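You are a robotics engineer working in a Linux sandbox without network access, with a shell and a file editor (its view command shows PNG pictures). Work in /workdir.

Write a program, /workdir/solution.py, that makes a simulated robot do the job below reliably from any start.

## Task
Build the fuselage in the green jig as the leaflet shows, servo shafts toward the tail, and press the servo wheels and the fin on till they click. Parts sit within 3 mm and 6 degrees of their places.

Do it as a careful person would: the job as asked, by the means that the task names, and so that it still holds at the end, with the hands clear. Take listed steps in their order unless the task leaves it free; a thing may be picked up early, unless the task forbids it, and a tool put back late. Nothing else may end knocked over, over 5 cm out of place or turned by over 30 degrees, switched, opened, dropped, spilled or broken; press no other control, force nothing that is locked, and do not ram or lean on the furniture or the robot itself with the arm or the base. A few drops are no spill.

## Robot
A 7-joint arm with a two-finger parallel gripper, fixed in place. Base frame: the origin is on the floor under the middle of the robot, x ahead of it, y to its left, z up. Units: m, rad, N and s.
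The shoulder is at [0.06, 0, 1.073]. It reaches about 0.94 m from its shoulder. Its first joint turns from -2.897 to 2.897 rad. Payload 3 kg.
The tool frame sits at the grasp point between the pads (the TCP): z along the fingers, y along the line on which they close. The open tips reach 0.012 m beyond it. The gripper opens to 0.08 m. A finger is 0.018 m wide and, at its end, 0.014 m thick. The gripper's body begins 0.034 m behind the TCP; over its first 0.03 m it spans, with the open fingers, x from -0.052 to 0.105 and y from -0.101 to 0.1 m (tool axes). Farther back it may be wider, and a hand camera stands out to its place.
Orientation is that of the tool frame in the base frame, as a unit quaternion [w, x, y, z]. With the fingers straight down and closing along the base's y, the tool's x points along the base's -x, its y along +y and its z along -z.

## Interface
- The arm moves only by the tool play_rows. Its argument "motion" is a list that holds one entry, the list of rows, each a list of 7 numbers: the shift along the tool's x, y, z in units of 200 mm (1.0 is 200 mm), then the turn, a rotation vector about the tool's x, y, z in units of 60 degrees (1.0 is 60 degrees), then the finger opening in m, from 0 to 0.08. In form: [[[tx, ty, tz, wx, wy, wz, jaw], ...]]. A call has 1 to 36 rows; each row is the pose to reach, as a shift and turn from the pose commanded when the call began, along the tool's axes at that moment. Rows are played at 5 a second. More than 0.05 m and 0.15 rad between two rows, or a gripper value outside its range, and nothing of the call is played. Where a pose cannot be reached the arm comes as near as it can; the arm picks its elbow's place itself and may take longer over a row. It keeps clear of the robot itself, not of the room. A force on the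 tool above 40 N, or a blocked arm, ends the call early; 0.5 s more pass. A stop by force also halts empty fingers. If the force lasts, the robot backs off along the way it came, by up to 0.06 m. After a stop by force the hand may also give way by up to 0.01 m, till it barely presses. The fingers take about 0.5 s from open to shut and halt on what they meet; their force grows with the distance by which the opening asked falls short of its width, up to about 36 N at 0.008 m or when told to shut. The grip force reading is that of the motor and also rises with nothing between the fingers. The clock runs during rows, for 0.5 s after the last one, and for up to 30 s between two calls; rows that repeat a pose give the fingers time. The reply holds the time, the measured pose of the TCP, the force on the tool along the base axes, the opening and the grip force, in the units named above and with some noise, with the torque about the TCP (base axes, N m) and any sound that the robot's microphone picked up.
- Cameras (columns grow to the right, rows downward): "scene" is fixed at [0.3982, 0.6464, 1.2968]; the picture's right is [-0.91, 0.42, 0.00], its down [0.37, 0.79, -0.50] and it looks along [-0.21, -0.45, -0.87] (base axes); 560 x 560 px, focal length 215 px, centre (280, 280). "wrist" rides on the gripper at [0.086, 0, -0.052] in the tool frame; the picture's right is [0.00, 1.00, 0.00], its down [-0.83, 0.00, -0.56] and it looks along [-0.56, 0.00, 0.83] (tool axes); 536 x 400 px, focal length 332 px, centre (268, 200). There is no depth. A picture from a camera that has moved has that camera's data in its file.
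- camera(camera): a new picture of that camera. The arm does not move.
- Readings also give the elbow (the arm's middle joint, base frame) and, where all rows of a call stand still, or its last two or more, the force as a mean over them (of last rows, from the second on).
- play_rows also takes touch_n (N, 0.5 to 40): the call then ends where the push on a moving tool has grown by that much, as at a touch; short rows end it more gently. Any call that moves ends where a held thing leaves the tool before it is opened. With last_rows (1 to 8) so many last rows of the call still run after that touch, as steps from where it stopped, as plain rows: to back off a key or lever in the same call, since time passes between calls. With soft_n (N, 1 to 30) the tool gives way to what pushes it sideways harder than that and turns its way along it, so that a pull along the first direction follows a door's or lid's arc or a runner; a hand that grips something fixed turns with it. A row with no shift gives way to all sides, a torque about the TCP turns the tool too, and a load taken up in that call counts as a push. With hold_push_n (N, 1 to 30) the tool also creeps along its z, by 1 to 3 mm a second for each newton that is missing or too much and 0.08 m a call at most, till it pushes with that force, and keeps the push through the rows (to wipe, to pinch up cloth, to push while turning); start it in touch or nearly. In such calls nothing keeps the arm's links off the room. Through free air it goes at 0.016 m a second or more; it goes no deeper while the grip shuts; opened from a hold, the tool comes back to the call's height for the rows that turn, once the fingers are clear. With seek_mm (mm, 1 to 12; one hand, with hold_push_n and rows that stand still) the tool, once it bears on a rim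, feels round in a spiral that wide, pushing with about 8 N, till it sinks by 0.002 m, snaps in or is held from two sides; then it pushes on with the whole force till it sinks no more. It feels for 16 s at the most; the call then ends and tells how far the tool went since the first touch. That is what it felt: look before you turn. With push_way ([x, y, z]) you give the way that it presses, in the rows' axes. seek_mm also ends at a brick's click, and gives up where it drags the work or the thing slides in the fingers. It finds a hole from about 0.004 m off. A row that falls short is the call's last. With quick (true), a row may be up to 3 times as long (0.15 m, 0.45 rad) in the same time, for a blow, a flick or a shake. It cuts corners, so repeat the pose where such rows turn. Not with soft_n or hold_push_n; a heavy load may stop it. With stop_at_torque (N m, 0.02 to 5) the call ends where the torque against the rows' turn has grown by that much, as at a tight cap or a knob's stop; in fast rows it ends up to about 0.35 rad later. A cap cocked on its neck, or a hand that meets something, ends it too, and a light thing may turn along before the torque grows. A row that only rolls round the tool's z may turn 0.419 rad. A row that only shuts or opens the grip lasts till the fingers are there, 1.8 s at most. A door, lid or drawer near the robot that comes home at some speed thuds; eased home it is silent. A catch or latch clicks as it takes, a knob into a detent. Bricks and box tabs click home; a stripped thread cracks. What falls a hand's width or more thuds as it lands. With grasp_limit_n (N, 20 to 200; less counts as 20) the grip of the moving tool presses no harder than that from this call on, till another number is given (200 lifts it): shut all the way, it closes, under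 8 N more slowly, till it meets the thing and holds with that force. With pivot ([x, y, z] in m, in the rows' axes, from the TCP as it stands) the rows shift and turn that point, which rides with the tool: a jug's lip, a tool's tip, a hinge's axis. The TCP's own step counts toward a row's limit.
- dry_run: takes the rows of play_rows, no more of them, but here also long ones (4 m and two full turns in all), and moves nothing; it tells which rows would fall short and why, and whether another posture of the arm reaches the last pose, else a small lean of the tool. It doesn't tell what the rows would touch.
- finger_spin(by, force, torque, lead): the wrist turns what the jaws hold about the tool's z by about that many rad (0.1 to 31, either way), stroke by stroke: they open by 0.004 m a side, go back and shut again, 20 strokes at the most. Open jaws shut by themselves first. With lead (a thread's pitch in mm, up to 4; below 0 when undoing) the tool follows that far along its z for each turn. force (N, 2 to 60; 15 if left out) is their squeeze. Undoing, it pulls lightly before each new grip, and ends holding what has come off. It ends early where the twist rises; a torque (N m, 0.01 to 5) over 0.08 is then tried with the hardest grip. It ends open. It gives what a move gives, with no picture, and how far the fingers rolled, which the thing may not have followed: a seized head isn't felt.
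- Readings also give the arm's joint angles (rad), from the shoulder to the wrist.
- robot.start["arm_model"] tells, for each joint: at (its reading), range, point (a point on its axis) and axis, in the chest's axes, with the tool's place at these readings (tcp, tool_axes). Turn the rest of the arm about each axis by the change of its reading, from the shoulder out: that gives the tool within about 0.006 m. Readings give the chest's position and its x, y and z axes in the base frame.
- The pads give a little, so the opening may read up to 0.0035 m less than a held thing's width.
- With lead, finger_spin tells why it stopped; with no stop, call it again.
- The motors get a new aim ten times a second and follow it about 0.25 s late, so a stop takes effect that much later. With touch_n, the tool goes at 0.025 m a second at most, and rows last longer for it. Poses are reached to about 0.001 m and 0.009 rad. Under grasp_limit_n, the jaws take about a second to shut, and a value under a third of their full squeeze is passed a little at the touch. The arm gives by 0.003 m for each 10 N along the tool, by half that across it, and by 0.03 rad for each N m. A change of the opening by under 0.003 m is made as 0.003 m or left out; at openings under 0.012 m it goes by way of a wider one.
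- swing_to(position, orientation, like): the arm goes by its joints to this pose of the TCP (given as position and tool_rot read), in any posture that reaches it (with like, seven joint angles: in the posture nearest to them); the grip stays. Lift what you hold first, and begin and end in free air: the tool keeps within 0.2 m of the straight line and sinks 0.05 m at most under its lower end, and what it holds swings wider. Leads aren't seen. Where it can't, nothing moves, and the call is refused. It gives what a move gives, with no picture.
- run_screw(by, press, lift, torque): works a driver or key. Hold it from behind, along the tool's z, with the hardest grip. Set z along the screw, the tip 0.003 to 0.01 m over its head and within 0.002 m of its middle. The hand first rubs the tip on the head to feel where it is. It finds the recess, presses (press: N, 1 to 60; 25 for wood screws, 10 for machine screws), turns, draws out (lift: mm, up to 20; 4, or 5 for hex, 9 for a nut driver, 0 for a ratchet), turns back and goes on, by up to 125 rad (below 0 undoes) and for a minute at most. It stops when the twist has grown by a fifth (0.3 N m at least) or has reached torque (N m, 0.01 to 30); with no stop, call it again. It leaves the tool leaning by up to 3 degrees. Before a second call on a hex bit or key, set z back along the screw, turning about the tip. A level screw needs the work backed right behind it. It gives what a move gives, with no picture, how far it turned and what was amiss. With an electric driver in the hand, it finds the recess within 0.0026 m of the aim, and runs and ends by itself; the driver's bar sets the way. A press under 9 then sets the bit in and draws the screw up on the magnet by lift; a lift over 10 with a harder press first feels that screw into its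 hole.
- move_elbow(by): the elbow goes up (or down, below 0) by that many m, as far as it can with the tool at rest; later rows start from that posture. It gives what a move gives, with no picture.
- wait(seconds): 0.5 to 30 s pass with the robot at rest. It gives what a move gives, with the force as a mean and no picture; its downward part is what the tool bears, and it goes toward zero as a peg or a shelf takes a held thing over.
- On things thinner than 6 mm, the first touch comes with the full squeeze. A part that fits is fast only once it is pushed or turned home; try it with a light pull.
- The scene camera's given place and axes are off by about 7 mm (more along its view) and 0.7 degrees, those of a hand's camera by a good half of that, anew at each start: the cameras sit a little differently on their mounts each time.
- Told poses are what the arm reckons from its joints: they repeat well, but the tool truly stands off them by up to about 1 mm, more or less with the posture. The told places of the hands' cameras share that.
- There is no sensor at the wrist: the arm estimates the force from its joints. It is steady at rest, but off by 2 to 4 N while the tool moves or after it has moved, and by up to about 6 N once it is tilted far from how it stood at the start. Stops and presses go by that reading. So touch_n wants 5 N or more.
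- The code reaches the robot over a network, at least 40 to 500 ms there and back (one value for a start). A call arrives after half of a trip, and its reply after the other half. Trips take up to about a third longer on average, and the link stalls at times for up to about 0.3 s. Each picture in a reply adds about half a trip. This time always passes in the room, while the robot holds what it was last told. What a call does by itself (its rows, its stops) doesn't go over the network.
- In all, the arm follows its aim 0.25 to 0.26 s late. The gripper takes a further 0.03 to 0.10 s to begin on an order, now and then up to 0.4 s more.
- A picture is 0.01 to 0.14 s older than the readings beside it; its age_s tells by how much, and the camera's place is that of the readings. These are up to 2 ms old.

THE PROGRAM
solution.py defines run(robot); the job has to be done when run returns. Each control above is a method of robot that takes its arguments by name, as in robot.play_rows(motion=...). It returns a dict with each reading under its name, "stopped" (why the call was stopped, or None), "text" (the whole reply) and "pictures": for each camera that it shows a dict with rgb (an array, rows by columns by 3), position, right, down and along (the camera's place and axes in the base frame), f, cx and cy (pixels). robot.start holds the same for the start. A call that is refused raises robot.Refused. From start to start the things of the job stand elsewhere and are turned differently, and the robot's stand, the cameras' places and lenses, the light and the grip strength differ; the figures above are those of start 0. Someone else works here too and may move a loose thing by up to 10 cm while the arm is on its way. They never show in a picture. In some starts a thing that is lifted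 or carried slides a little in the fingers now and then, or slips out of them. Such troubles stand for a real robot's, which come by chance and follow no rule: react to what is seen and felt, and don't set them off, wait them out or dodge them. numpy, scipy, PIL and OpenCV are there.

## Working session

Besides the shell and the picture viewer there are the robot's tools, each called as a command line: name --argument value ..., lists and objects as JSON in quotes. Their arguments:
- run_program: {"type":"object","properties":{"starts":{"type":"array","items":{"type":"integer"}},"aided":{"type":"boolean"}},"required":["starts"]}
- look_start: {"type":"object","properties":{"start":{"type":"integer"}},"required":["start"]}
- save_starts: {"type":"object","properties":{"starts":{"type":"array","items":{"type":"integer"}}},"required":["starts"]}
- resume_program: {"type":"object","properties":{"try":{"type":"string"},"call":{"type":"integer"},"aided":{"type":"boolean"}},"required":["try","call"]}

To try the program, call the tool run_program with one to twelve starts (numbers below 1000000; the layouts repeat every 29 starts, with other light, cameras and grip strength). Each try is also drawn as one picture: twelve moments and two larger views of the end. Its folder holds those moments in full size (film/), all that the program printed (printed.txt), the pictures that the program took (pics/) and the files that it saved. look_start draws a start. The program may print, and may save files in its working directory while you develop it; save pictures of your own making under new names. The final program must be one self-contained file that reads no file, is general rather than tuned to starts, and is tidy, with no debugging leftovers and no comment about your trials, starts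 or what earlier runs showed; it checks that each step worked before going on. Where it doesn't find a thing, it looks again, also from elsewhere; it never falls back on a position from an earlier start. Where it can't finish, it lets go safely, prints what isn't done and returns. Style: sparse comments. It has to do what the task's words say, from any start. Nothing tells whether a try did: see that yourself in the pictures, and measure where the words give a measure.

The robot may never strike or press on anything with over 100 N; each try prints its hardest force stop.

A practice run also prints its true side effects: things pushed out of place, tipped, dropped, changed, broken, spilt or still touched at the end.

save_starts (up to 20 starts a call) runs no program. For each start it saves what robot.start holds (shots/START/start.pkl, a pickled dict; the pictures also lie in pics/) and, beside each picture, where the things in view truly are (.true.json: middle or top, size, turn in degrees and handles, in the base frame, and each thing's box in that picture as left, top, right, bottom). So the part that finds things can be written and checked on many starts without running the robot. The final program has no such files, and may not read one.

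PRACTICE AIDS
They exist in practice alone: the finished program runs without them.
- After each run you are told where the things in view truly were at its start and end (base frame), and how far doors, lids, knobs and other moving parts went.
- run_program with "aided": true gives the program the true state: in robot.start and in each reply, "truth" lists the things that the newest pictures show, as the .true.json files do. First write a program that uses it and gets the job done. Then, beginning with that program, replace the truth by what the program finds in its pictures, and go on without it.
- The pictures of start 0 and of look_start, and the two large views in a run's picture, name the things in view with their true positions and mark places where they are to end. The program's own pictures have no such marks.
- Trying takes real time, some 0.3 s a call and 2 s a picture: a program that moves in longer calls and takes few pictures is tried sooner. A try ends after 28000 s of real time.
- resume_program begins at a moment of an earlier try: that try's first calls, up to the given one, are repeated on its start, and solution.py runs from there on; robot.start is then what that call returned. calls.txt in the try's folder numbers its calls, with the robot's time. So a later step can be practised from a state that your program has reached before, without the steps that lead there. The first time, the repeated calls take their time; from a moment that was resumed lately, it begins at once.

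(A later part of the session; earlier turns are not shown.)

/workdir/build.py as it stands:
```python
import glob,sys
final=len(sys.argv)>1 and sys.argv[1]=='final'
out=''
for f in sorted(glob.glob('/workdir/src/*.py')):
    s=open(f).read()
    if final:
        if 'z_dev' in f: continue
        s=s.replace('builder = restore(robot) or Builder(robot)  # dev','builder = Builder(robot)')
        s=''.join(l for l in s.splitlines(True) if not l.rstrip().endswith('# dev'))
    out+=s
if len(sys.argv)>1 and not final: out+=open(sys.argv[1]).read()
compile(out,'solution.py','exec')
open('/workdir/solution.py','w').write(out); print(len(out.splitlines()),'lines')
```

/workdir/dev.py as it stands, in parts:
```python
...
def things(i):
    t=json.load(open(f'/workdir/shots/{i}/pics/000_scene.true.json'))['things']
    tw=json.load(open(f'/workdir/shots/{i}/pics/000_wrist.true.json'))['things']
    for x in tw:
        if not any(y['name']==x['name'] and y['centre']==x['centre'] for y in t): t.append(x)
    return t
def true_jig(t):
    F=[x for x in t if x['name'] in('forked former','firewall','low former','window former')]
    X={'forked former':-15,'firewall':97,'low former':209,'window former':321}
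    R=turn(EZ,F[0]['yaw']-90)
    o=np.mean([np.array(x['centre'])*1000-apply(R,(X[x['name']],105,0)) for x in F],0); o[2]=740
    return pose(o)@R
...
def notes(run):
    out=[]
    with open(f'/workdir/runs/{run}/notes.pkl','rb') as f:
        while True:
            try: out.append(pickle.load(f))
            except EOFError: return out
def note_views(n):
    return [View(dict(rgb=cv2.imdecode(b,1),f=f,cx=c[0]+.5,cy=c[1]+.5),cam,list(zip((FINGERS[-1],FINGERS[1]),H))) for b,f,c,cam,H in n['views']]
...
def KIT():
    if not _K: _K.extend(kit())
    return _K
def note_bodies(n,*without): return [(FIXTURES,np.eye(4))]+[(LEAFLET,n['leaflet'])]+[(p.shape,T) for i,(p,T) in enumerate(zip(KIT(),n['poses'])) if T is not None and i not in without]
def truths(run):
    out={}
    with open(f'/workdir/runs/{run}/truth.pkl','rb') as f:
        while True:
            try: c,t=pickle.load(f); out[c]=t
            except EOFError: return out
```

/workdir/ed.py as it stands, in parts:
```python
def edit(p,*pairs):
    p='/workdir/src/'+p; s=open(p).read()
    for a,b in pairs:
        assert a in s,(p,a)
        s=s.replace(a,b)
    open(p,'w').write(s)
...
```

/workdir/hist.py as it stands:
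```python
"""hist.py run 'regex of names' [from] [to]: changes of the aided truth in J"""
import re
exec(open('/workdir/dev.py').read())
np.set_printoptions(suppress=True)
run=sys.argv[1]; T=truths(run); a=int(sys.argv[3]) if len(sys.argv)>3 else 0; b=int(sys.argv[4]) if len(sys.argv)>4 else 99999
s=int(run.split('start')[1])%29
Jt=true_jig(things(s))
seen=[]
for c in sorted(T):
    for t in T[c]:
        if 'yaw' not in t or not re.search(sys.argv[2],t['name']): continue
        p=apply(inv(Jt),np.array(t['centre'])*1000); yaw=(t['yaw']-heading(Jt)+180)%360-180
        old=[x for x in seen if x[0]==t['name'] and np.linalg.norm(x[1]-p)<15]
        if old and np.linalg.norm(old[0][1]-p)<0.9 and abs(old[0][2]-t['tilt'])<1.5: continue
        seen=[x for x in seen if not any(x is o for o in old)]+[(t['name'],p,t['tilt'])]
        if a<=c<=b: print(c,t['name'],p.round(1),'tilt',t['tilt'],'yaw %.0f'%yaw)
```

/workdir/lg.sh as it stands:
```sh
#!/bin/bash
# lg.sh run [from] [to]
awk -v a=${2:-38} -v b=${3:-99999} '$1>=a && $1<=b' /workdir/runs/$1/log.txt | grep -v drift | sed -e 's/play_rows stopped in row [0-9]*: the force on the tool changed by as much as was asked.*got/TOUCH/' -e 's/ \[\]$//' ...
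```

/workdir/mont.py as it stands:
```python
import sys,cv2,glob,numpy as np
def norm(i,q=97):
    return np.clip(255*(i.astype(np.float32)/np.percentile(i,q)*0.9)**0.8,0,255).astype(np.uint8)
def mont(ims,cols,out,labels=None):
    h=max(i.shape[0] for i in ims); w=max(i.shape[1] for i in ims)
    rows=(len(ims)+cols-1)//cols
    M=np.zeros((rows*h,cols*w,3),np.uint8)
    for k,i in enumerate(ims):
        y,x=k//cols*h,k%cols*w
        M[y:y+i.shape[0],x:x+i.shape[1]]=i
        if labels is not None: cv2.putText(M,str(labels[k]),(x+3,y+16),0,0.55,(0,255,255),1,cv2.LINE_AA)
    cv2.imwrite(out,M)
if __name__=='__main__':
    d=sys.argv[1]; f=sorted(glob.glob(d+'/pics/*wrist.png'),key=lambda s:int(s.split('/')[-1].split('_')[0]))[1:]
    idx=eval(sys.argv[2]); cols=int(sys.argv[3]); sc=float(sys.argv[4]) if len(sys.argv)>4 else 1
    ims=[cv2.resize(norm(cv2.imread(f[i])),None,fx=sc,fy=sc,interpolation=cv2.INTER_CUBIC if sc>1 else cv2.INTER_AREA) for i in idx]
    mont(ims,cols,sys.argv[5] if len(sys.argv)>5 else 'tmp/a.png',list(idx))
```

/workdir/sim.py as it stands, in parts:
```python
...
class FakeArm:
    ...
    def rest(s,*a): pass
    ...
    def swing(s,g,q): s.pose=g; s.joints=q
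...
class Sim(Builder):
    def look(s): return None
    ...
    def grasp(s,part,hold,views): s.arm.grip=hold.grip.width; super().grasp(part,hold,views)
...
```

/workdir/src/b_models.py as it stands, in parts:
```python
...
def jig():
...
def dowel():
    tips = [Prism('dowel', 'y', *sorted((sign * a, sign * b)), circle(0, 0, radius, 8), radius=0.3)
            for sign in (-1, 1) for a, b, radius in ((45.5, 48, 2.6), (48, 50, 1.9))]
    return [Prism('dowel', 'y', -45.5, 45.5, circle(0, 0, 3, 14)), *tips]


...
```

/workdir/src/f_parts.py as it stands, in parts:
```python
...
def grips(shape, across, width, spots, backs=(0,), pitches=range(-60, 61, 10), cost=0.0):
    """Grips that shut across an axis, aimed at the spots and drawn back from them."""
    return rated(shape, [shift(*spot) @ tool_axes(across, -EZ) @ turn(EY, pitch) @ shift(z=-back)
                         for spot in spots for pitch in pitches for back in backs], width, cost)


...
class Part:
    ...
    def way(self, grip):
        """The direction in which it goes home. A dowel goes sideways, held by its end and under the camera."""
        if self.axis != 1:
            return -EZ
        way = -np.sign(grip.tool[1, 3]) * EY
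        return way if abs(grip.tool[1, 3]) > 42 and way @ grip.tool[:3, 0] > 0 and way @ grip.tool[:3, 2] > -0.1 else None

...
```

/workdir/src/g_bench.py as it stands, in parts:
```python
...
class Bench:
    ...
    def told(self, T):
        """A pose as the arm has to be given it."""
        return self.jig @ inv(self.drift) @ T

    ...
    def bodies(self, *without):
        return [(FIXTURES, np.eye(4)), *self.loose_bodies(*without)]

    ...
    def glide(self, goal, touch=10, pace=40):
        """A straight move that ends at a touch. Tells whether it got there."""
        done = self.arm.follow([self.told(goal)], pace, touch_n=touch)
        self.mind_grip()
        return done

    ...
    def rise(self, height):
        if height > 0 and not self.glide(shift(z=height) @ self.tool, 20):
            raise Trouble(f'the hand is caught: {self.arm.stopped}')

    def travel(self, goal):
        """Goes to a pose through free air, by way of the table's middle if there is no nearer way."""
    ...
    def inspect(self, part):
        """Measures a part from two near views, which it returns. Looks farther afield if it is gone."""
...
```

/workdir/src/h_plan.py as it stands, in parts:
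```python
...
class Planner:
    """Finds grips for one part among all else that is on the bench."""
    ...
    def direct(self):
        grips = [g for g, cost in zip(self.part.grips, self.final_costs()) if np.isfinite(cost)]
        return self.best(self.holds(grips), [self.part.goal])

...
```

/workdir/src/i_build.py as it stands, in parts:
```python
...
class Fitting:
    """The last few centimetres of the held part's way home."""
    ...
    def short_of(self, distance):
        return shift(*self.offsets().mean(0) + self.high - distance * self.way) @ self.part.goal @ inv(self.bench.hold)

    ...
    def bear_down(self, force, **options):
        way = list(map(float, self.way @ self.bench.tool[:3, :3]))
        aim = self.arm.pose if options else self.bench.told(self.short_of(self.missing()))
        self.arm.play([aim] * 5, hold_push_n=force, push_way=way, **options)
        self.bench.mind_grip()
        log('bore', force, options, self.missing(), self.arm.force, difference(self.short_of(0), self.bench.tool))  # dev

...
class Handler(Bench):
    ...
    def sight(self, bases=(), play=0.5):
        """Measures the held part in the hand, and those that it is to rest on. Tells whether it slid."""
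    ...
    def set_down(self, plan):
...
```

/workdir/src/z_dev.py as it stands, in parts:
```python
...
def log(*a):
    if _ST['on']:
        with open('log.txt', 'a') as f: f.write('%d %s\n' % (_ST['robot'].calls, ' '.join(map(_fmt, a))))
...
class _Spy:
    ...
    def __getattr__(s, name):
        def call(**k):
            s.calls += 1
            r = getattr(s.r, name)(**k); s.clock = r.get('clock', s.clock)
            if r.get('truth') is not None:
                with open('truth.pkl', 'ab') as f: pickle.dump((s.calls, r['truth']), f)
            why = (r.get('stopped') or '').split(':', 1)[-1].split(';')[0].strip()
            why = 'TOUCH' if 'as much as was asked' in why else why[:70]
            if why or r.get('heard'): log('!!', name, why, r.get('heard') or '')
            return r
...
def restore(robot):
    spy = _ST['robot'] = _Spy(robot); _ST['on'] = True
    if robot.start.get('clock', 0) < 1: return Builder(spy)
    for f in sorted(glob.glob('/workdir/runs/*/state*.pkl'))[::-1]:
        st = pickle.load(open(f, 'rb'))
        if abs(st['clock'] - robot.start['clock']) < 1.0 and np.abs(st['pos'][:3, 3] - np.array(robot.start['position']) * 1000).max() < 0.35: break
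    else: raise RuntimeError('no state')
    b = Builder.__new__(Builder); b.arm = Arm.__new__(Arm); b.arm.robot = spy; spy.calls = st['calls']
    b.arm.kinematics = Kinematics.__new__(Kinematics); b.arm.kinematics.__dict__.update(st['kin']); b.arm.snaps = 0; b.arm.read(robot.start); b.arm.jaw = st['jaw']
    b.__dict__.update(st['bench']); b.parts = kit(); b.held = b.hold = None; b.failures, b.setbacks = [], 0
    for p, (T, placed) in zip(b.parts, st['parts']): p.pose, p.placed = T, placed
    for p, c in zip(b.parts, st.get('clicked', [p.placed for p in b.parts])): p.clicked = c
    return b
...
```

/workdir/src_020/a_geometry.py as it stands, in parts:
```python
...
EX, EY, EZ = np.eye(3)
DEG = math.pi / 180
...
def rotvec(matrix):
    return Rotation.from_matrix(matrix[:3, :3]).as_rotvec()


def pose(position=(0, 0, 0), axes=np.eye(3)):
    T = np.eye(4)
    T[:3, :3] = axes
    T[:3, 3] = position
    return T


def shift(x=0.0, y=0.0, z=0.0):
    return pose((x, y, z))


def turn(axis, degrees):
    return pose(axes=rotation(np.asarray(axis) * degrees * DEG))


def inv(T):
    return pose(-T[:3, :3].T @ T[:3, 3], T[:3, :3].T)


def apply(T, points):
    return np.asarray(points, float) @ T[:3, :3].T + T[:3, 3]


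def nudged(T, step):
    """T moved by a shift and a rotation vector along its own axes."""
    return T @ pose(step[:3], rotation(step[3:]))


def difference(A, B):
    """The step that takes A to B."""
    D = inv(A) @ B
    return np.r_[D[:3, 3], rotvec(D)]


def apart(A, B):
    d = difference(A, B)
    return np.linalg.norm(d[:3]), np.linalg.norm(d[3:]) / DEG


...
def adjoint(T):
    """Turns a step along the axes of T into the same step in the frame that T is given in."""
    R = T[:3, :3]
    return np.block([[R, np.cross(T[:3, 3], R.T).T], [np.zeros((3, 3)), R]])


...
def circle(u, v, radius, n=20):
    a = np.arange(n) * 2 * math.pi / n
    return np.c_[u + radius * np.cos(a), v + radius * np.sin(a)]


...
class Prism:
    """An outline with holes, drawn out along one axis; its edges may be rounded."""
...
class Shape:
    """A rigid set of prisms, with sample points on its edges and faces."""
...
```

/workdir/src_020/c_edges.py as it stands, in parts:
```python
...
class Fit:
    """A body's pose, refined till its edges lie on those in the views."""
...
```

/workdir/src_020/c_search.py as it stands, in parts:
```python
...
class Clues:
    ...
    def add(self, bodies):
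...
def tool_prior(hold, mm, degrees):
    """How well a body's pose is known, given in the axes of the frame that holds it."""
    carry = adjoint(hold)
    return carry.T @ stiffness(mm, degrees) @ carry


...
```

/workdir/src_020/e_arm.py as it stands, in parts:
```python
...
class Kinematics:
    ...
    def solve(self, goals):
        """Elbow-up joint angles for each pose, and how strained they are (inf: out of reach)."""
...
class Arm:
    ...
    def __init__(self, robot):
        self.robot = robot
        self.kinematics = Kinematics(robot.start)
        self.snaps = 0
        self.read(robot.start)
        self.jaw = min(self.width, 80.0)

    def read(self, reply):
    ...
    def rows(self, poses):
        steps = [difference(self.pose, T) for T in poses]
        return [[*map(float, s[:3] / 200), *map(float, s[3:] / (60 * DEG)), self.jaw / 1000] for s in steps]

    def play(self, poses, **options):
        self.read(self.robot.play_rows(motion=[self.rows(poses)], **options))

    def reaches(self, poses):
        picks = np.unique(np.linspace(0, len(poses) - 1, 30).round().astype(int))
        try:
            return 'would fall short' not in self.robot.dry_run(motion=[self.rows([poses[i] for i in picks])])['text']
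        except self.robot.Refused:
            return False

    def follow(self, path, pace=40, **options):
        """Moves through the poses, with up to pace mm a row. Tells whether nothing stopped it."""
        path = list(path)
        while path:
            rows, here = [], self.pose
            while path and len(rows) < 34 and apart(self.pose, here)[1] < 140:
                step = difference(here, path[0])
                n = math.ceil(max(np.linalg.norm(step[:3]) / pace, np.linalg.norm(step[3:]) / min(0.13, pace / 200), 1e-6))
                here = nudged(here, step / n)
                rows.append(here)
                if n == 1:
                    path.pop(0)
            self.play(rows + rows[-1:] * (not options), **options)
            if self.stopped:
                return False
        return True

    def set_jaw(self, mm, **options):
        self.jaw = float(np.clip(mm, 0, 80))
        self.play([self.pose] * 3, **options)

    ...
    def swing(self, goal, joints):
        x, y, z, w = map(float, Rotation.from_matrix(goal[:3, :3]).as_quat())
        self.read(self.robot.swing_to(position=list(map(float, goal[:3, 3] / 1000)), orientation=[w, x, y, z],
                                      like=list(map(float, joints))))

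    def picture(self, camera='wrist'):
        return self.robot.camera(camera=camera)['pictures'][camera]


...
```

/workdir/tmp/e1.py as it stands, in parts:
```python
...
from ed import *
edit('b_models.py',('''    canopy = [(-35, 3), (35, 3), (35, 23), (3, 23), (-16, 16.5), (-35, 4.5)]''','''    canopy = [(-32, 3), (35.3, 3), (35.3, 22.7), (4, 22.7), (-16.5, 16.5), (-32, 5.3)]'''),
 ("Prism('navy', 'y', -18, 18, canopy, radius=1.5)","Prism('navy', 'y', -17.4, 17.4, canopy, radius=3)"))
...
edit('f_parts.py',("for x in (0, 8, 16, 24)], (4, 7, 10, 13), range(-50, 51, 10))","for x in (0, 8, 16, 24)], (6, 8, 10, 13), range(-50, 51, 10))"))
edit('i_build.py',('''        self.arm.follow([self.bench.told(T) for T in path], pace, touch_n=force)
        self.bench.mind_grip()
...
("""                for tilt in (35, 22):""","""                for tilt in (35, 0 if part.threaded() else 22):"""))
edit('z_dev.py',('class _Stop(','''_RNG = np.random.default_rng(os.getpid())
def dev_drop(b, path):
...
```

```bash
cd /workdir && export OMP_NUM_THREADS=1 PYTHONWARNINGS=ignore; cat > tmp/dw.py <<'E'
exec(open('/workdir/dev.py').read())
np.set_printoptions(suppress=True,precision=1)
for d in sorted(glob.glob('/workdir/runs/02[03]_*')):
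    run=os.path.basename(d); N=[n for n in notes(run) if n['part'] in (14,15)]; L=open(d+'/log.txt').read().splitlines()
    T=truths(run); Jt=true_jig(things(int(run.split('start')[1])%29))
    done=set()
    for k,n in enumerate(N):
        if n['label']!='pre-grasp' or n['part'] in done: continue
        P=n['poses'][n['part']]
        if abs(P[2,3]-19)>3: continue
        S=[m for m in N[k+1:k+16] if m['label']=='sight']
        if len(S)<4: continue
        done.add(n['part'])
        H=S[2]['hold']; G=S[2]['grasped']
        end=max([(0,50,0),(0,-50,0)],key=lambda e:np.linalg.norm(apply(H,e)))
        # sign of the tip in the rest pose
        tool=n['tool']; tip=max([apply(P,(0,50,0)),apply(P,(0,-50,0))],key=lambda p:np.linalg.norm(p[:2]-tool[:2,3]))
        butt=min([apply(P,(0,50,0)),apply(P,(0,-50,0))],key=lambda p:np.linalg.norm(p[:2]-tool[:2,3]))
        e1=19-tip[2]; e2=apply(H,end)[2]-apply(G,end)[2]
        c0=n['call']; c1=next(int(l.split()[0]) for l in L if int(l.split()[0])>c0 and ('=====' in l))
        tries=sum(1 for l in L if c0<int(l.split()[0])<c1 and 'lined up' in l)
        zs=[]
        for c in sorted(T):
            if c0<c<c1:
                for t in T[c]:
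                    if t['name']=='wing dowel' and 'yaw' in t:
                        p=apply(inv(Jt),np.array(t['centre'])*1000)
                        if abs(p[0]-KIT()[n['part']].goal[0,3])<4 and 18<abs(p[1])<30: zs.append(p[2])
        print(run,n['part'],'tip high by %.1f + %.1f = %.1f'%(e1,e2,e1+e2),'butt %.1f'%(19-butt[2]),'tries',tries,'z',zs[:1])
E
python3 tmp/dw.py
```

```text
020_start58 14 tip high by -0.1 + 0.7 = 0.6 butt -0.0 tries 1 z [np.float64(73.0)]
020_start58 15 tip high by -0.1 + 0.7 = 0.6 butt -0.3 tries 1 z [np.float64(73.0)]
020_start59 14 tip high by -0.1 + 0.1 = 0.1 butt 0.2 tries 1 z [np.float64(74.0)]
020_start59 15 tip high by 0.1 + 0.5 = 0.6 butt -0.0 tries 2 z [np.float64(73.0)]
020_start60 14 tip high by -0.0 + 0.5 = 0.4 butt 0.1 tries 1 z [np.float64(72.0)]
020_start60 15 tip high by 0.4 + 0.6 = 0.9 butt -0.1 tries 1 z [np.float64(73.0)]
020_start62 14 tip high by -0.1 + 0.2 = 0.2 butt 0.1 tries 1 z [np.float64(73.0)]
020_start62 15 tip high by 0.1 + 1.9 = 2.0 butt -0.1 tries 1 z [np.float64(72.0)]
020_start63 14 tip high by -0.1 + 0.7 = 0.6 butt 0.1 tries 1 z [np.float64(73.0)]
020_start63 15 tip high by -0.2 + -0.1 = -0.2 butt 0.0 tries 1 z [np.float64(74.0)]
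020_start66 14 tip high by -0.0 + 0.9 = 0.8 butt 0.0 tries 1 z [np.float64(75.0)]
020_start66 15 tip high by -0.1 + 0.7 = 0.6 butt -0.1 tries 1 z [np.float64(73.0)]
020_start68 14 tip high by -0.2 + -0.2 = -0.4 butt 0.2 tries 3 z [np.float64(76.0)]
020_start68 15 tip high by 0.0 + 1.2 = 1.2 butt -0.0 tries 1 z [np.float64(72.0)]
020_start69 14 tip high by -0.1 + 0.7 = 0.6 butt -0.1 tries 1 z [np.float64(72.0)]
020_start69 15 tip high by -0.1 + 0.7 = 0.7 butt -0.1 tries 1 z [np.float64(73.0)]
023_start71 14 tip high by 0.0 + -1.1 = -1.1 butt 0.1 tries 3 z [np.float64(74.0)]
023_start72 14 tip high by -0.1 + 0.3 = 0.2 butt 0.0 tries 1 z [np.float64(75.0)]
023_start72 15 tip high by 0.1 + -0.1 = 0.0 butt -0.1 tries 1 z [np.float64(74.0)]
023_start73 14 tip high by -0.1 + 0.3 = 0.2 butt 0.2 tries 1 z [np.float64(74.0)]
023_start73 15 tip high by 0.2 + 0.2 = 0.4 butt -0.1 tries 1 z [np.float64(73.0)]
023_start74 14 tip high by -0.1 + 0.6 = 0.5 butt -0.2 tries 1 z [np.float64(72.0)]
023_start74 15 tip high by -0.4 + 0.4 = 0.0 butt -0.1 tries 1 z [np.float64(74.0)]
023_start77 14 tip high by 0.1 + 0.2 = 0.3 butt -0.4 tries 1 z [np.float64(73.0)]
023_start77 15 tip high by -0.1 + 0.3 = 0.2 butt -0.0 tries 1 z [np.float64(75.0)]
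023_start78 14 tip high by -0.1 + 0.4 = 0.3 butt -0.2 tries 1 z [np.float64(73.0)]
023_start78 15 tip high by 0.0 + 0.3 = 0.3 butt 0.1 tries 1 z [np.float64(73.0)]
023_start79 14 tip high by 0.1 + 0.3 = 0.4 butt -0.0 tries 1 z [np.float64(73.0)]
023_start79 15 tip high by 0.2 + -0.2 = 0.0 butt 0.0 tries 1 z [np.float64(74.0)]
023_start80 14 tip high by 0.0 + 0.8 = 0.8 butt 0.0 tries 1 z [np.float64(72.0)]
023_start80 15 tip high by 0.0 + 0.2 = 0.3 butt -0.1 tries 1 z [np.float64(73.0)]
023_start81 14 tip high by 0.3 + -0.2 = 0.1 butt -0.0 tries 1 z [np.float64(73.0)]
023_start81 15 tip high by 0.8 + -0.3 = 0.4 butt -0.4 tries 3 z [np.float64(75.0)]
```

```bash
cd /workdir && export OMP_NUM_THREADS=1 PYTHONWARNINGS=ignore; cat > tmp/dw2.py <<'E'
exec(open('/workdir/dev.py').read())
np.set_printoptions(suppress=True,precision=1)
R=[]
for d in sorted(glob.glob('/workdir/runs/02[03]_*')):
    run=os.path.basename(d); N=[n for n in notes(run) if n['part'] in (14,15)]
    T=truths(run); Jt=true_jig(things(int(run.split('start')[1])%29))
    done=set()
    for k,n in enumerate(N):
        if n['label']!='pre-grasp' or n['part'] in done: continue
        P=n['poses'][n['part']]
        if abs(P[2,3]-19)>3: continue
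        S=[m for m in N[k+1:k+16] if m['label']=='sight']
        if len(S)<4: continue
        done.add(n['part']); out=[]; fits=[]
        for m in S[:2]:
            G=m['tool']@m['grasped']
            ts=[apply(inv(Jt),np.array(t['centre'])*1000) for t in T.get(m['call'],[]) if t['name']=='wing dowel' and 'yaw' in t]
            ts=[p for p in ts if np.linalg.norm(p-G[:3,3])<8]
            v=note_views(m); sh=KIT()[14].shape
            f=Fit(sh,G,v,note_bodies(m,m['part']),tool_prior(m['grasped'],(0.3,0.6,0.3),(0.5,4,0.5)),(6,4,2.5,2.5))
            dz=f.pose[2,3]-G[2,3]; step=adjoint(m['grasped'])@difference(G,f.pose)
            out.append('%s fit %.1f (sink %.1f, %.2f)'%('%.1f'%(ts[0][2]-G[2,3]) if ts else '?',dz,step[2],f.score))
            if ts: R.append((ts[0][2]-G[2,3],dz))
        print(run[4:],n['part'],'back %.0f pitch %.0f'%(S[0]['grasped'][2,3],np.degrees(np.arcsin(S[0]['grasped'][2,1]))),' | '.join(out))
R=np.array(R); print(R.mean(0),R.std(0),np.corrcoef(R.T)[0,1],np.polyfit(R[:,1],R[:,0],1),(R[:,0]-R[:,1]).std())
E
python3 tmp/dw2.py
```

```text
start58 14 back 4 pitch 0 -0.2 fit -2.5 (sink -0.1, 0.64) | -0.2 fit -0.8 (sink -0.0, 0.65)
start58 15 back 3 pitch 0 0.1 fit -0.6 (sink -0.1, 0.63) | 0.2 fit -0.6 (sink -0.0, 0.62)
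start59 14 back 3 pitch 0 0.5 fit -0.1 (sink -0.2, 0.73) | 0.4 fit 0.1 (sink -0.1, 0.71)
start59 15 back 3 pitch 0 -0.1 fit -0.6 (sink 0.0, 0.68) | 0.2 fit -0.5 (sink -0.1, 0.68)
start60 14 back 3 pitch -0 0.0 fit -0.4 (sink -0.0, 0.65) | 0.2 fit -0.2 (sink -0.0, 0.64)
start60 15 back 4 pitch 0 -0.4 fit -0.4 (sink 0.1, 0.67) | -0.3 fit -0.2 (sink -0.0, 0.64)
start62 14 back 3 pitch 0 0.5 fit -0.3 (sink -0.2, 0.61) | 0.3 fit -0.2 (sink -0.1, 0.61)
start62 15 back 2 pitch -0 -2.0 fit -2.2 (sink 0.0, 0.63) | -1.7 fit -2.0 (sink 0.0, 0.59)
start63 14 back 2 pitch -0 -0.2 fit -0.6 (sink -0.0, 0.69) | 0.3 fit -0.6 (sink 0.0, 0.67)
start63 15 back 11 pitch -10 0.4 fit 0.2 (sink -0.2, 0.61) | 0.6 fit -0.1 (sink -0.1, 0.59)
start66 14 back 3 pitch 0 -0.5 fit -1.2 (sink 0.0, 0.55) | -0.5 fit -1.3 (sink 0.0, 0.55)
start66 15 back 3 pitch -0 0.3 fit -0.5 (sink 0.0, 0.60) | 0.3 fit -0.4 (sink 0.0, 0.57)
start68 14 back 3 pitch -0 1.1 fit 0.1 (sink -0.2, 0.63) | 0.1 fit 0.2 (sink -0.2, 0.62)
start68 15 back 3 pitch -0 -0.8 fit -1.8 (sink 0.1, 0.73) | -1.7 fit -1.8 (sink 0.2, 0.60)
start69 14 back 3 pitch 0 0.4 fit -0.5 (sink -0.2, 0.69) | 0.5 fit -0.5 (sink -0.2, 0.69)
start69 15 back 3 pitch 0 -0.8 fit -1.2 (sink -0.1, 0.71) | -1.1 fit -1.2 (sink -0.2, 0.67)
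start71 14 back 3 pitch -0 1.5 fit 1.0 (sink -0.1, 0.66) | 1.6 fit 1.0 (sink -0.1, 0.67)
start72 14 back 4 pitch 0 -0.1 fit -0.4 (sink -0.1, 0.66) | -0.1 fit -0.4 (sink -0.1, 0.68)
start72 15 back 3 pitch 0 0.3 fit 0.2 (sink -0.1, 0.70) | 0.2 fit 0.2 (sink 0.0, 0.68)
start73 14 back 3 pitch -0 0.4 fit -0.4 (sink -0.1, 0.64) | 0.7 fit -0.5 (sink -0.1, 0.64)
start73 15 back 4 pitch -0 0.9 fit 0.3 (sink -0.0, 0.69) | 0.5 fit 0.1 (sink -0.0, 0.64)
start74 14 back 3 pitch 0 0.0 fit -0.6 (sink -0.1, 0.70) | -0.2 fit -0.7 (sink -0.1, 0.72)
start74 15 back 3 pitch -0 0.7 fit -0.2 (sink -0.1, 0.65) | 0.2 fit -0.2 (sink -0.2, 0.66)
start77 14 back 2 pitch 0 -0.7 fit -0.4 (sink 0.0, 0.73) | -0.1 fit -0.7 (sink -0.0, 0.71)
start77 15 back 3 pitch 0 0.5 fit -0.4 (sink -0.2, 0.66) | 1.1 fit -0.4 (sink -0.2, 0.66)
start78 14 back 3 pitch 0 -0.1 fit -0.6 (sink -0.1, 0.67) | 0.4 fit -0.5 (sink -0.0, 0.68)
start78 15 back 3 pitch 0 0.6 fit -0.3 (sink -0.2, 0.69) | 0.9 fit -0.1 (sink -0.1, 0.68)
start79 14 back 3 pitch 0 0.1 fit -2.2 (sink -0.1, 0.67) | 0.3 fit -0.4 (sink 0.1, 0.66)
start79 15 back 11 pitch -10 0.8 fit 0.3 (sink -0.1, 0.67) | 0.4 fit 0.4 (sink -0.1, 0.65)
start80 14 back 3 pitch 0 -0.6 fit -0.9 (sink 0.0, 0.62) | 0.1 fit -0.7 (sink -0.2, 0.66)
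start80 15 back 4 pitch -0 -0.1 fit 0.0 (sink -0.0, 0.61) | 0.1 fit -0.1 (sink 0.0, 0.57)
start81 14 back 3 pitch 0 0.2 fit 0.0 (sink -0.2, 0.65) | 1.0 fit 0.1 (sink -0.2, 0.65)
start81 15 back 9 pitch -10 0.7 fit 0.3 (sink -0.1, 0.61) | 0.2 fit 0.4 (sink -0.2, 0.60)
[ 0.1 -0.4] [0.7 0.7] 0.752316081998666 [0.7 0.4] 0.47691804698336143
```

```bash
cd /workdir && export OMP_NUM_THREADS=1 PYTHONWARNINGS=ignore; python3 hist.py 023_start71 "dowel|fuselage side" 835 846 | head -20; sed -n '835,840p' runs/023_start71/calls.txt | cut -c1-250; cat > tmp/dw3.py <<'E'
exec(open('/workdir/dev.py').read())
np.set_printoptions(suppress=True,precision=1)
R={}
def dowel2(r): return Shape([Prism('dowel','y',-45.5,45.5,circle(0,0,r,24)),*dowel()[1:]])
sh=dowel2(2.945)
for d in sorted(glob.glob('/workdir/runs/02[03]_*')):
    run=os.path.basename(d); N=[n for n in notes(run) if n['part'] in (14,15) and n['label']=='sight']
    T=truths(run); Jt=true_jig(things(int(run.split('start')[1])%29))
    for m in N:
        G=m['tool']@m['grasped']
        if abs(G[0,3]-KIT()[m['part']].goal[0,3])>3 or m['call']>(1000 if '023' in run else 9999): continue
        ts=[apply(inv(Jt),np.array(t['centre'])*1000) for t in T.get(m['call'],[]) if t['name']=='wing dowel' and 'yaw' in t]
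        ts=[p for p in ts if np.linalg.norm(p-G[:3,3])<8]
        if not ts: continue
        v=note_views(m); pr=tool_prior(m['grasped'],(0.3,0.6,0.2),(0.5,3,0.5))
        fs=[Fit(sh,G,v,note_bodies(m,m['part']),pr,(4,2.5,2.5),start=m['tool']@turn(EY,p)@m['grasped']) for p in (-4,-2,0,2,4)]
        f=max(fs,key=lambda f:f.score)
        y=abs(G[1,3]); key=90 if y>80 else 68 if y>60 else 23 if y>17 else 10
        R.setdefault(key,[]).append((ts[0][2]-G[2,3],f.pose[2,3]-G[2,3],f.score))
for k,r in R.items():
    r=np.array(r); e=r[:,0]-r[:,1]; print(k,len(r),'truth sd %.2f err mean %.2f sd %.2f'%(r[:,0].std(),e.mean(),e.std()),'worst',np.sort(e)[[0,1,-2,-1]],'score',r[:,2].mean().round(2)); print('   ',[tuple(map(float,x[:2].round(1))) for x in r if abs(x[0])>1.4])
E
python3 tmp/dw3.py
```

```text
835 wing dowel [106.  12.  76.] tilt 10 yaw 0
835 fuselage side [134. -35.  50.] tilt 9 yaw 0
835 fuselage side [134.  28.  54.] tilt 3 yaw 0
836 wing dowel [106.  95.  81.] tilt 9 yaw 1
836 fuselage side [129.  34.  68.] tilt 17 yaw -1
836 fuselage side [133.  97.  57.] tilt 20 yaw -3
837 fuselage side [129.  34.  67.] tilt 17 yaw -1
837 fuselage side [133.  98.  57.] tilt 19 yaw -3
838 wing dowel [130. 119. 116.] tilt 52 yaw 21
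838 fuselage side [145.  41.  70.] tilt 17 yaw 4
838 fuselage side [151. 116.  80.] tilt 34 yaw -2
840 wing dowel [129. 121. 112.] tilt 57 yaw 30
840 fuselage side [148.  41.  74.] tilt 21 yaw 6
840 fuselage side [149. 115.  76.] tilt 38 yaw -1
841 fuselage side [148.  40.  74.] tilt 21 yaw 5
842 wing dowel [129. 122. 110.] tilt 59 yaw 33
842 fuselage side [148.  40.  76.] tilt 24 yaw 6
842 fuselage side [149. 115.  75.] tilt 40 yaw -1
843 wing dowel [125. 123. 102.] tilt 60 yaw 34
843 fuselage side [146.  43.  78.] tilt 26 yaw 6
835 1568.6 s play_rows
836 1572.9 s play_rows
837 1574.0 s dry_run
838 1578.2 s play_rows
839 1579.2 s dry_run
840 1581.4 s play_rows
90 80 truth sd 0.80 err mean -0.27 sd 0.38 worst [-1.2 -1.   0.4  0.9] score 0.65
    [(-2.0, -1.4), (-1.7, -1.3), (-1.6, -1.0), (-1.7, -1.0), (1.5, 1.7), (1.6, 1.6), (1.7, 2.0), (2.0, 2.0), (2.1, 2.1), (1.9, 2.0)]
68 40 truth sd 1.25 err mean 0.33 sd 0.85 worst [-0.9 -0.9  2.2  2.4] score 0.64
    [(-1.9, -1.7), (2.0, -0.3), (2.8, 0.9), (1.7, 0.0), (-1.7, -1.2), (1.9, 1.7), (3.2, 2.1), (4.1, 2.1), (2.8, 0.4), (1.9, 0.4), (1.6, 1.3)]
23 40 truth sd 1.05 err mean -0.24 sd 0.89 worst [-1.4 -1.4  1.7  1.7] score 0.62
    [(-2.2, -0.8), (2.1, 1.0), (1.6, 0.0), (-1.8, -0.5), (2.8, 1.6), (3.5, 2.0), (2.2, 2.0)]
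10 40 truth sd 0.75 err mean -0.53 sd 0.59 worst [-1.5 -1.3  0.3  2. ] score 0.62
    [(-2.1, -0.8), (-1.5, -0.4), (1.9, 2.0), (1.9, 1.9)]
```

```bash
cd /workdir && export OMP_NUM_THREADS=1 PYTHONWARNINGS=ignore; n=$(grep -m1 '===== 14' runs/020_start66/log.txt | cut -d' ' -f1); W=150 ./lg.sh 020_start66 $((n+30)) $((n+75)) | grep -v "firm\|side .00"; python3 hist.py 020_start66 "dowel|fuselage side|former|firew" $((n+45)) $((n+70)) | head -50
```

```text
730 squared 39 0 66.10 [-1.4, -3.1, -1.4]
732 plan dowel (107.0 0 72.0|0 0 0) (0 46.0 3.0|-90.0 0 180.0) 6 20.00 20.00 False 1.61
738 pre-grasp .71 .87 [.1 .1 0|.2 0 -.1]
740 down False 21.98 [-.8, -2.5, -2.8] [-.4 .1 0|.1 .1 0]
742 gripped 4.90 6 [-.6, -1.7, -1.5] [.4 -.2 .3|-.3 -.2 -.1]
747 in hand False [-.1 .1 .1|0 -.5 0]
750 in hand False [-.1 .1 .2|0 -.6 0]
751 lined up [-.2 -.4 -.8|-.1 .3 .1]
752 pushed 67.85 [-1.1, -2.2, -1.6] [-67.9 .4 -.2|.4 .2 -.4]
754 in hand False [-.1 .1 .1|0 -.5 0]
754 threaded [[0, 0, 0], [0, 0, 0]]
755 pushed 23.12 [-1.0, -2.7, -2.2] [-23.1 .1 .1|.2 -.3 -.2]
757 in hand False [-.1 .1 0|0 -.4 -.1]
757 base side .41 [-.4 .1 0|-.1 .3 -.3]
758 pushed 10.10 [-.9, -2.9, -2.2] [-10.1 .1 -.3|-.3 .2 0]
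760 in hand False [-.1 .1 0|0 -.4 -.1]
760 base side .47 [-.3 -.3 .4|.3 .3 0]
760 threaded [[.1, -1.0, .4], [0, 0, 0]]
761 pushed .15 [-2.0, -2.5, -2.8] [-.1 .1 -.1|0 -.3 .4]
761 centre [.6, .1, 0]
768 check dowel .38 .62 [-.4 -10.2 -.2|-.2 0 -.3]
769 ===== 14 dowel clock 1588.80 cpu 89.55 real 1016.59
744 wing dowel [409.1 -80.1 108. ] tilt 9 yaw 90
745 wing dowel [106.5  91.   97. ] tilt 9 yaw 0
748 wing dowel [106.5  92.4  72. ] tilt 9 yaw 0
751 wing dowel [106.5  85.4  74. ] tilt 9 yaw 0
752 forked former [180.   -0.9  43. ] tilt 0 yaw 0
752 firewall [-0.3 -0.2 33. ] tilt 0 yaw 0
752 wing dowel [106.5  68.4  72. ] tilt 9 yaw 1
752 fuselage side [134.8 -32.   49. ] tilt 2 yaw 0
752 fuselage side [134.8  30.2  49. ] tilt 1 yaw 0
753 forked former [180.   -0.9  42. ] tilt 0 yaw 0
753 fuselage side [135.5 -31.3  49. ] tilt 1 yaw 0
755 forked former [178.6  -0.9  43. ] tilt 2 yaw 1
755 window former [88.8 -0.2 43. ] tilt 2 yaw -179
755 wing dowel [107.2  22.4  75. ] tilt 9 yaw 0
755 fuselage side [134.8 -32.   49. ] tilt 3 yaw 0
755 fuselage side [134.8  30.2  51. ] tilt 1 yaw 0
758 forked former [180.   -0.9  43. ] tilt 1 yaw 0
758 window former [89.5 -0.9 44. ] tilt 1 yaw -180
758 wing dowel [107.2   9.7  74. ] tilt 9 yaw 0
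758 fuselage side [134.8 -33.4  50. ] tilt 5 yaw 0
758 fuselage side [134.8  30.2  50. ] tilt 1 yaw 0
759 window former [89.5 -0.9 43. ] tilt 1 yaw -180
759 wing dowel [107.2   9.7  73. ] tilt 9 yaw 0
761 forked former [179.3  -0.2  42. ] tilt 0 yaw 0
761 window former [90.2 -0.2 42. ] tilt 0 yaw -180
761 wing dowel [106.5   0.5  72. ] tilt 9 yaw 0
761 fuselage side [134.1 -32.7  49. ] tilt 4 yaw 0
761 fuselage side [134.8  30.2  49. ] tilt 0 yaw 0
762 fuselage side [134.8 -32.   49. ] tilt 4 yaw 0
768 low former [269.8  -0.2  29. ] tilt 0 yaw -180
```

```bash
cd /workdir
cat > tmp/p.py <<'E'
def dev_build(b):
    part=b.parts[14]; views=b.inspect(part); plan=Planner(b,part).direct(); b.grasp(part,plan.hold,views); b.rise(25)
    f=Fitting(b,part.way(plan.hold.grip)); b.travel(shift(z=13) @ f.short_of(part.travel + 9)); b.sight()
    arm=b.arm; goal=b.told(f.short_of(part.travel+40)); q=arm.kinematics.solve([goal])[0][0]
    arm.swing(goal,q); cmd=goal
    Jr=inv(b.jig)[:3,:3]
    def rep(label):
        log(label,np.r_[Jr@(arm.pose-cmd)[:3,3],rotvec(inv(cmd)@arm.pose)].round(4).tolist()[:3],(rotvec(inv(cmd)@arm.pose)/DEG).round(2).tolist())
    rep('swing'); arm.rest(); rep('rest')
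    def go(d,pace,**o):
        global _c
        n=max(1,int(np.ceil(np.linalg.norm(d)/pace))); w=b.jig[:3,:3]@np.array(d,float); loc=cmd[:3,:3].T@w
        rows=[[*map(float,loc*(k+1)/n/200),0.,0.,0.,0.] for k in range(n)]
        arm.read(arm.robot.play_rows(motion=[rows],**o)); return shift(*w)@cmd
    W=f.way
    for d,pace,o in [(10*W,2,1),(10*W,2,1),(10*W,2,1),(-30*W,40,1),(10*EZ,40,1),(-10*EZ,40,1),(7*W,40,1),(14*W,1.2,1),(3*W,1.2,1),(-24*W,3,1),(10*W,2,0),(10*W,2,0),(-20*W,2,0),(1*EZ,2,1),(-1*EZ,2,1),(0.5*EX,2,1),(-0.5*EX,2,1)]:
        cmd=go(d,pace,**({'touch_n':9} if o else {})); rep('%s %s %s'%(np.round(d,1).tolist(),pace,o)); arm.rest(); rep('   rest')
    return True
E
python3 build.py tmp/p.py
```

```text
2387 lines
```

resume_program --try "023_start71" --call 735 --aided true

```text
start 71: the program ran to its end; ended at 1485 s after 57 calls; force stops 0; side effects: wing dowel is still touched; picture: runs/024_start71/film.png
truly, at the start (base frame, m): forked former middle [0.66, 0.297, 0.781], turned 0.0 degrees; firewall middle [0.66, 0.185, 0.772], turned 0.0 degrees; low former middle [0.66, 0.073, 0.768], turned 0.0 degrees; window former middle [0.66, -0.039, 0.781], turned 0.0 degrees; nose hatch middle [0.734, -0.188, 0.754], turned -59.0 degrees; wing dowel middle [0.435, -0.128, 0.759], turned 0.0 degrees; wing dowel middle [0.475, -0.128, 0.759], turned 0.0 degrees; fuselage side middle [0.357, 0.165, 0.779], turned -90.0 degrees; fuselage side middle [0.394, 0.164, 0.779], turned -95.0 degrees; tail boom middle [0.524, 0.26, 0.771], turned 75.0 degrees; tailplane middle [0.365, -0.111, 0.754], turned 1.0 degrees; micro servo middle [0.352, -0.263, 0.756], turned 30.0 degrees; micro servo middle [0.436, -0.213,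 0.756], turned 171.0 degrees; small battery middle [0.699, -0.039, 0.756], turned 71.0 degrees; receiver middle [0.457, -0.399, 0.761], turned -108.0 degrees; servo plate middle [0.584, -0.26, 0.745], turned 4.0 degrees
truly, at the end (base frame, m): forked former middle [0.555, 0.102, 0.782], turned -90.0 degrees; firewall middle [0.555, 0.282, 0.773], turned -90.0 degrees; low former middle [0.555, 0.012, 0.769], turned -90.0 degrees; window former middle [0.555, 0.192, 0.782], turned -90.0 degrees; nose hatch middle [0.734, -0.188, 0.754], turned -59.0 degrees; wing dowel middle [0.435, -0.128, 0.759], turned 0.0 degrees; wing dowel middle [0.678, 0.175, 0.813], turned -90.0 degrees; fuselage side middle [0.524, 0.147, 0.789], turned -90.0 degrees; fuselage side middle [0.587, 0.147, 0.789], turned -90.0 degrees; tail boom middle [0.555, -0.048, 0.79], turned -90.0 degrees; tailplane middle [0.365, -0.111, 0.754], turned 1.0 degrees; servo plate middle [0.555, 0.057, 0.801], turned 90.0 degrees; tail fin middle [0.67, -0.322, 0.785], turned -90.0 degrees; fuselage leaflet middle [0.837, 0.13, 0.873], turned -91.0 degrees
```

```bash
cd /workdir && tail -36 runs/024_start71/log.txt | python3 -c "
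import sys,re
for l in sys.stdin: print(re.sub(r'(\d+\.\d\d)\d+',r'\1',l.strip()))"
```

```text
757 swing [-0.81, 0.38, 0.02] [0.16, -0.0, 0.01]
758 rest [-0.51, 0.18, -0.17] [0.16, -0.0, 0.01]
759 [-0.0, -10.0, -0.0] 2 1 [-0.01, 0.38, -0.57] [0.16, -0.0, 0.01]
760    rest [-0.01, 0.48, -0.47] [0.16, -0.0, 0.01]
761 [-0.0, -10.0, -0.0] 2 1 [-0.20, 0.48, 0.62] [0.16, -0.0, 0.01]
762    rest [-0.20, 0.38, 0.42] [0.16, -0.0, 0.01]
763 [-0.0, -10.0, -0.0] 2 1 [-0.40, 0.08, 0.42] [0.16, -0.0, 0.01]
764    rest [-0.30, 0.08, 0.22] [0.16, -0.0, 0.01]
765 [0.0, 30.0, 0.0] 40 1 [-0.11, -0.21, -0.27] [0.16, 0.11, 0.01]
766    rest [-0.21, -0.21, 0.12] [0.16, -0.0, 0.01]
767 [0.0, 0.0, 10.0] 40 1 [-0.01, -0.31, 0.32] [0.16, -0.0, 0.01]
768    rest [-0.11, -0.21, 0.32] [0.16, -0.0, 0.01]
769 [-0.0, -0.0, -10.0] 40 1 [-0.31, -0.21, 0.02] [0.16, -0.0, 0.01]
770    rest [-0.31, -0.31, 0.32] [0.16, -0.0, 0.01]
771 [-0.0, -7.0, -0.0] 40 1 [-0.01, -0.71, 0.12] [0.16, -0.0, 0.01]
772    rest [0.28, -0.61, 0.32] [0.16, -0.0, 0.01]
773 [-0.0, -14.0, -0.0] 1.2 1 [-0.60, 0.08, 0.12] [0.16, -0.0, 0.01]
774    rest [-0.50, 0.08, -0.07] [0.16, -0.0, 0.01]
775 [-0.0, -3.0, -0.0] 1.2 1 [-0.00, 0.48, -0.07] [0.16, -0.0, 0.01]
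776    rest [-0.00, 0.48, -0.07] [0.16, -0.0, 0.01]
777 [0.0, 24.0, 0.0] 3 1 [0.18, -0.21, 0.02] [0.16, -0.0, 0.01]
778    rest [-0.21, -0.31, 0.22] [0.16, -0.0, 0.01]
779 [-0.0, -10.0, -0.0] 2 0 [-0.61, -0.01, 0.02] [0.16, -0.0, 0.01]
780    rest [-0.61, 0.08, -0.07] [0.16, -0.0, 0.01]
781 [-0.0, -10.0, -0.0] 2 0 [-0.20, -0.31, 0.52] [0.16, -0.0, 0.01]
782    rest [-0.10, -0.31, 0.32] [0.16, -0.0, 0.01]
783 [0.0, 20.0, 0.0] 2 0 [-0.11, 0.38, 0.32] [0.16, -0.0, 0.01]
784    rest [-0.11, 0.38, 0.52] [0.16, -0.0, 0.01]
785 [0.0, 0.0, 1.0] 2 1 [-0.11, 0.38, -0.47] [0.16, -0.0, 0.01]
786    rest [-0.11, 0.38, -0.47] [0.16, -0.0, 0.01]
787 [-0.0, -0.0, -1.0] 2 1 [-0.11, 0.38, 0.52] [0.16, -0.0, 0.01]
788    rest [-0.11, 0.38, 0.52] [0.16, -0.0, 0.01]
789 [0.5, 0.0, 0.0] 2 1 [-0.61, 0.38, 0.52] [0.16, -0.0, 0.01]
790    rest [-0.61, 0.38, 0.52] [0.16, -0.0, 0.01]
791 [-0.5, -0.0, -0.0] 2 1 [-0.11, 0.38, 0.52] [0.16, -0.0, 0.01]
792    rest [-0.11, 0.38, 0.52] [0.16, -0.0, 0.01]
```

```bash
cd /workdir && python3 - <<'E'
from ed import edit
edit('e_arm.py',
("""        self.read(robot.start)
        self.jaw = min(self.width, 80.0)
""","""        self.read(robot.start)
        self.aim, self.jaw = self.pose, min(self.width, 80.0)
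"""),
("steps = [difference(self.pose, T) for T in poses]","steps = [difference(self.aim, T) for T in poses]"),
("""        self.read(self.robot.play_rows(motion=[self.rows(poses)], **options))
""","""        self.read(self.robot.play_rows(motion=[self.rows(poses)], **options))
        self.follow_aim(self.pose if 'hold_push_n' in options else poses[-1])

    def follow_aim(self, aim):
        \"\"\"Rows count from the commanded pose, about which the arm comes to rest with some play.\"\"\"
        lost = self.stopped or (np.array(apart(aim, self.pose)) > (1.4, 0.6)).any()
        self.aim = self.pose if lost else nudged(aim, 0.15 * difference(aim, self.pose))
"""),
("""            rows, here = [], self.pose
            while path and len(rows) < 34 and apart(self.pose, here)[1] < 140:""","""            rows, here = [], self.aim
            while path and len(rows) < 34 and apart(self.aim, here)[1] < 140:"""),
("self.play([self.pose] * 3, **options)","self.play([self.aim] * 3, **options)"),
("""                                      like=list(map(float, joints))))
""","""                                      like=list(map(float, joints))))
        self.follow_aim(goal)
"""))
edit('i_build.py',("aim = self.arm.pose if options else","aim = self.arm.aim if options else"))
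edit('b_models.py',("circle(0, 0, 3, 14)), *tips]","circle(0, 0, 2.95, 24)), *tips]"))
edit('z_dev.py',("b.arm.jaw = st['jaw']","b.arm.jaw = st['jaw']; b.arm.aim = b.arm.pose"),
("                with open('truth.pkl', 'ab') as f: pickle.dump((s.calls, r['truth']), f)\n","                s.truth = r['truth']\n                with open('truth.pkl', 'ab') as f: pickle.dump((s.calls, r['truth']), f)\n"))
E
cat > tmp/p.py <<'E'
def dev_build(b):
    import json
    part=b.parts[14]; arm=b.arm
    def truth():
        out={}
        for t in arm.robot.truth:
            if 'yaw' not in t: continue
            p=apply(inv(b.jig),np.array(t['centre'])*1000)
            if t['name']=='wing dowel' and abs(p[0]-107)<8: out['d']=p
            if t['name']=='fuselage side': out['n' if p[1]*W[1]<0 else 'f']=(p,t['tilt'])
        return out
    def tilt():
        view=b.look(); tool=b.tool; G=tool@b.grasped; pr=tool_prior(b.grasped,(0.3,0.6,0.2),(0.5,3,0.5))
        f=max([Fit(part.shape,G,[view],b.bodies(),pr,(4,2.5,2.5),start=tool@turn(EY,p)@b.grasped) for p in (-6,-4,-2,0,2,4,6)],key=lambda f:f.score)
        b.hold=inv(tool)@f.pose; return '%.1f (%.2f)'%(f.pose[2,3]-G[2,3],f.score)
    for y0 in (46,40):
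        views=b.inspect(part)
        part.grips=grips(part.shape, EX, 6, [(0, y, 0) for y in (-y0,y0)], (3,), [0]); part.way=lambda g: (lambda w: w if w@g.tool[:3,0]>0 else None)(-np.sign(g.tool[1,3])*EY)
        plan=Planner(b,part).direct(); b.grasp(part,plan.hold,views); b.rise(25)
        f=Fitting(b,part.way(plan.hold.grip)); W=f.way; f.high=0*EZ
        b.travel(shift(z=13) @ f.short_of(part.travel + 9)); b.glide(f.short_of(92))
        for dx,dz in ((0,0.6),(0,1.3),(0,0),(0.9,0.6),(-0.9,0.6)):
            log('y0',y0,'dx,dz',dx,dz,'tilt',tilt()); S=shift(dx,0,dz)
            b.glide(S@f.short_of(92)); b.glide(S@f.short_of(86))
            b.arm.picture('scene'); line=[]
            for d in (78,70,60,50,40,30,23,28,50,70,92):
                arm.follow([b.told(S@f.short_of(d))],1.5,touch_n=9); t=truth()
                line.append('%d:%s n%s f%s'%(d,'%.0f'%(t['d'][2]) if 'd' in t else '?',*['(%.0f %.0f %.0f t%d)'%(t[k][0][0]-135,abs(t[k][0][1])-31,t[k][0][2]-49,t[k][1]) if k in t else '?' for k in 'nf']))
            log('   ',' '.join(line).replace('-0 ','0 '))
        log('end tilt',tilt())
        b.set_down(b.taken)
    return True
E
python3 build.py tmp/p.py
```

```text
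2409 lines
```

resume_program --try "023_start71" --call 735 --aided true

```text
start 71: the program crashed; ended at 1650 s after 118 calls; force stops 0; side effects: none; picture: runs/025_start71/film.png
truly, at the start (base frame, m): forked former middle [0.66, 0.297, 0.781], turned 0.0 degrees; firewall middle [0.66, 0.185, 0.772], turned 0.0 degrees; low former middle [0.66, 0.073, 0.768], turned 0.0 degrees; window former middle [0.66, -0.039, 0.781], turned 0.0 degrees; nose hatch middle [0.734, -0.188, 0.754], turned -59.0 degrees; wing dowel middle [0.435, -0.128, 0.759], turned 0.0 degrees; wing dowel middle [0.475, -0.128, 0.759], turned 0.0 degrees; fuselage side middle [0.357, 0.165, 0.779], turned -90.0 degrees; fuselage side middle [0.394, 0.164, 0.779], turned -95.0 degrees; tail boom middle [0.524, 0.26, 0.771], turned 75.0 degrees; tailplane middle [0.365, -0.111, 0.754], turned 1.0 degrees; micro servo middle [0.352, -0.263, 0.756], turned 30.0 degrees; micro servo middle [0.436, -0.213, 0.756], turned 171.0 degrees; small battery middle [0.699, -0.039, 0.756], turned 71.0 degrees; receiver middle [0.457, -0.399, 0.761], turned -108.0 degrees; servo plate middle [0.584, -0.26, 0.745], turned 4.0 degrees
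truly, at the end (base frame, m): forked former middle [0.555, 0.102, 0.782], turned -89.0 degrees; firewall middle [0.555, 0.282, 0.773], turned -89.0 degrees; low former middle [0.555, 0.012, 0.769], turned -89.0 degrees; window former middle [0.555, 0.192, 0.782], turned -89.0 degrees; nose hatch middle [0.734, -0.188, 0.754], turned -59.0 degrees; wing dowel middle [0.435, -0.128, 0.759], turned 0.0 degrees; wing dowel middle [0.475, -0.128, 0.759], turned 1.0 degrees; fuselage side middle [0.524, 0.147, 0.789], turned -90.0 degrees; fuselage side middle [0.587, 0.148, 0.789], turned -90.0 degrees; tail boom middle [0.555, -0.048, 0.79], turned -90.0 degrees; tailplane middle [0.365, -0.111, 0.754], turned 1.0 degrees; servo plate middle [0.558, 0.057, 0.801], turned 90.0 degrees; tail fin middle [0.67, -0.322, 0.785], turned -90.0 degrees; fuselage leaflet middle [0.837, 0.13, 0.873], turned -91.0 degrees
Traceback (most recent call last):
  File "solution.py", line 2297, in run
    if dev_build(builder): return  # dev
       ~~~~~~~~~^^^^^^^^^
  File "solution.py", line 2396, in dev_build
    plan=Planner(b,part).direct(); b.grasp(part,plan.hold,views); b.rise(25)
                                                ^^^^^^^^^
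AttributeError: 'NoneType' object has no attribute 'hold'
```

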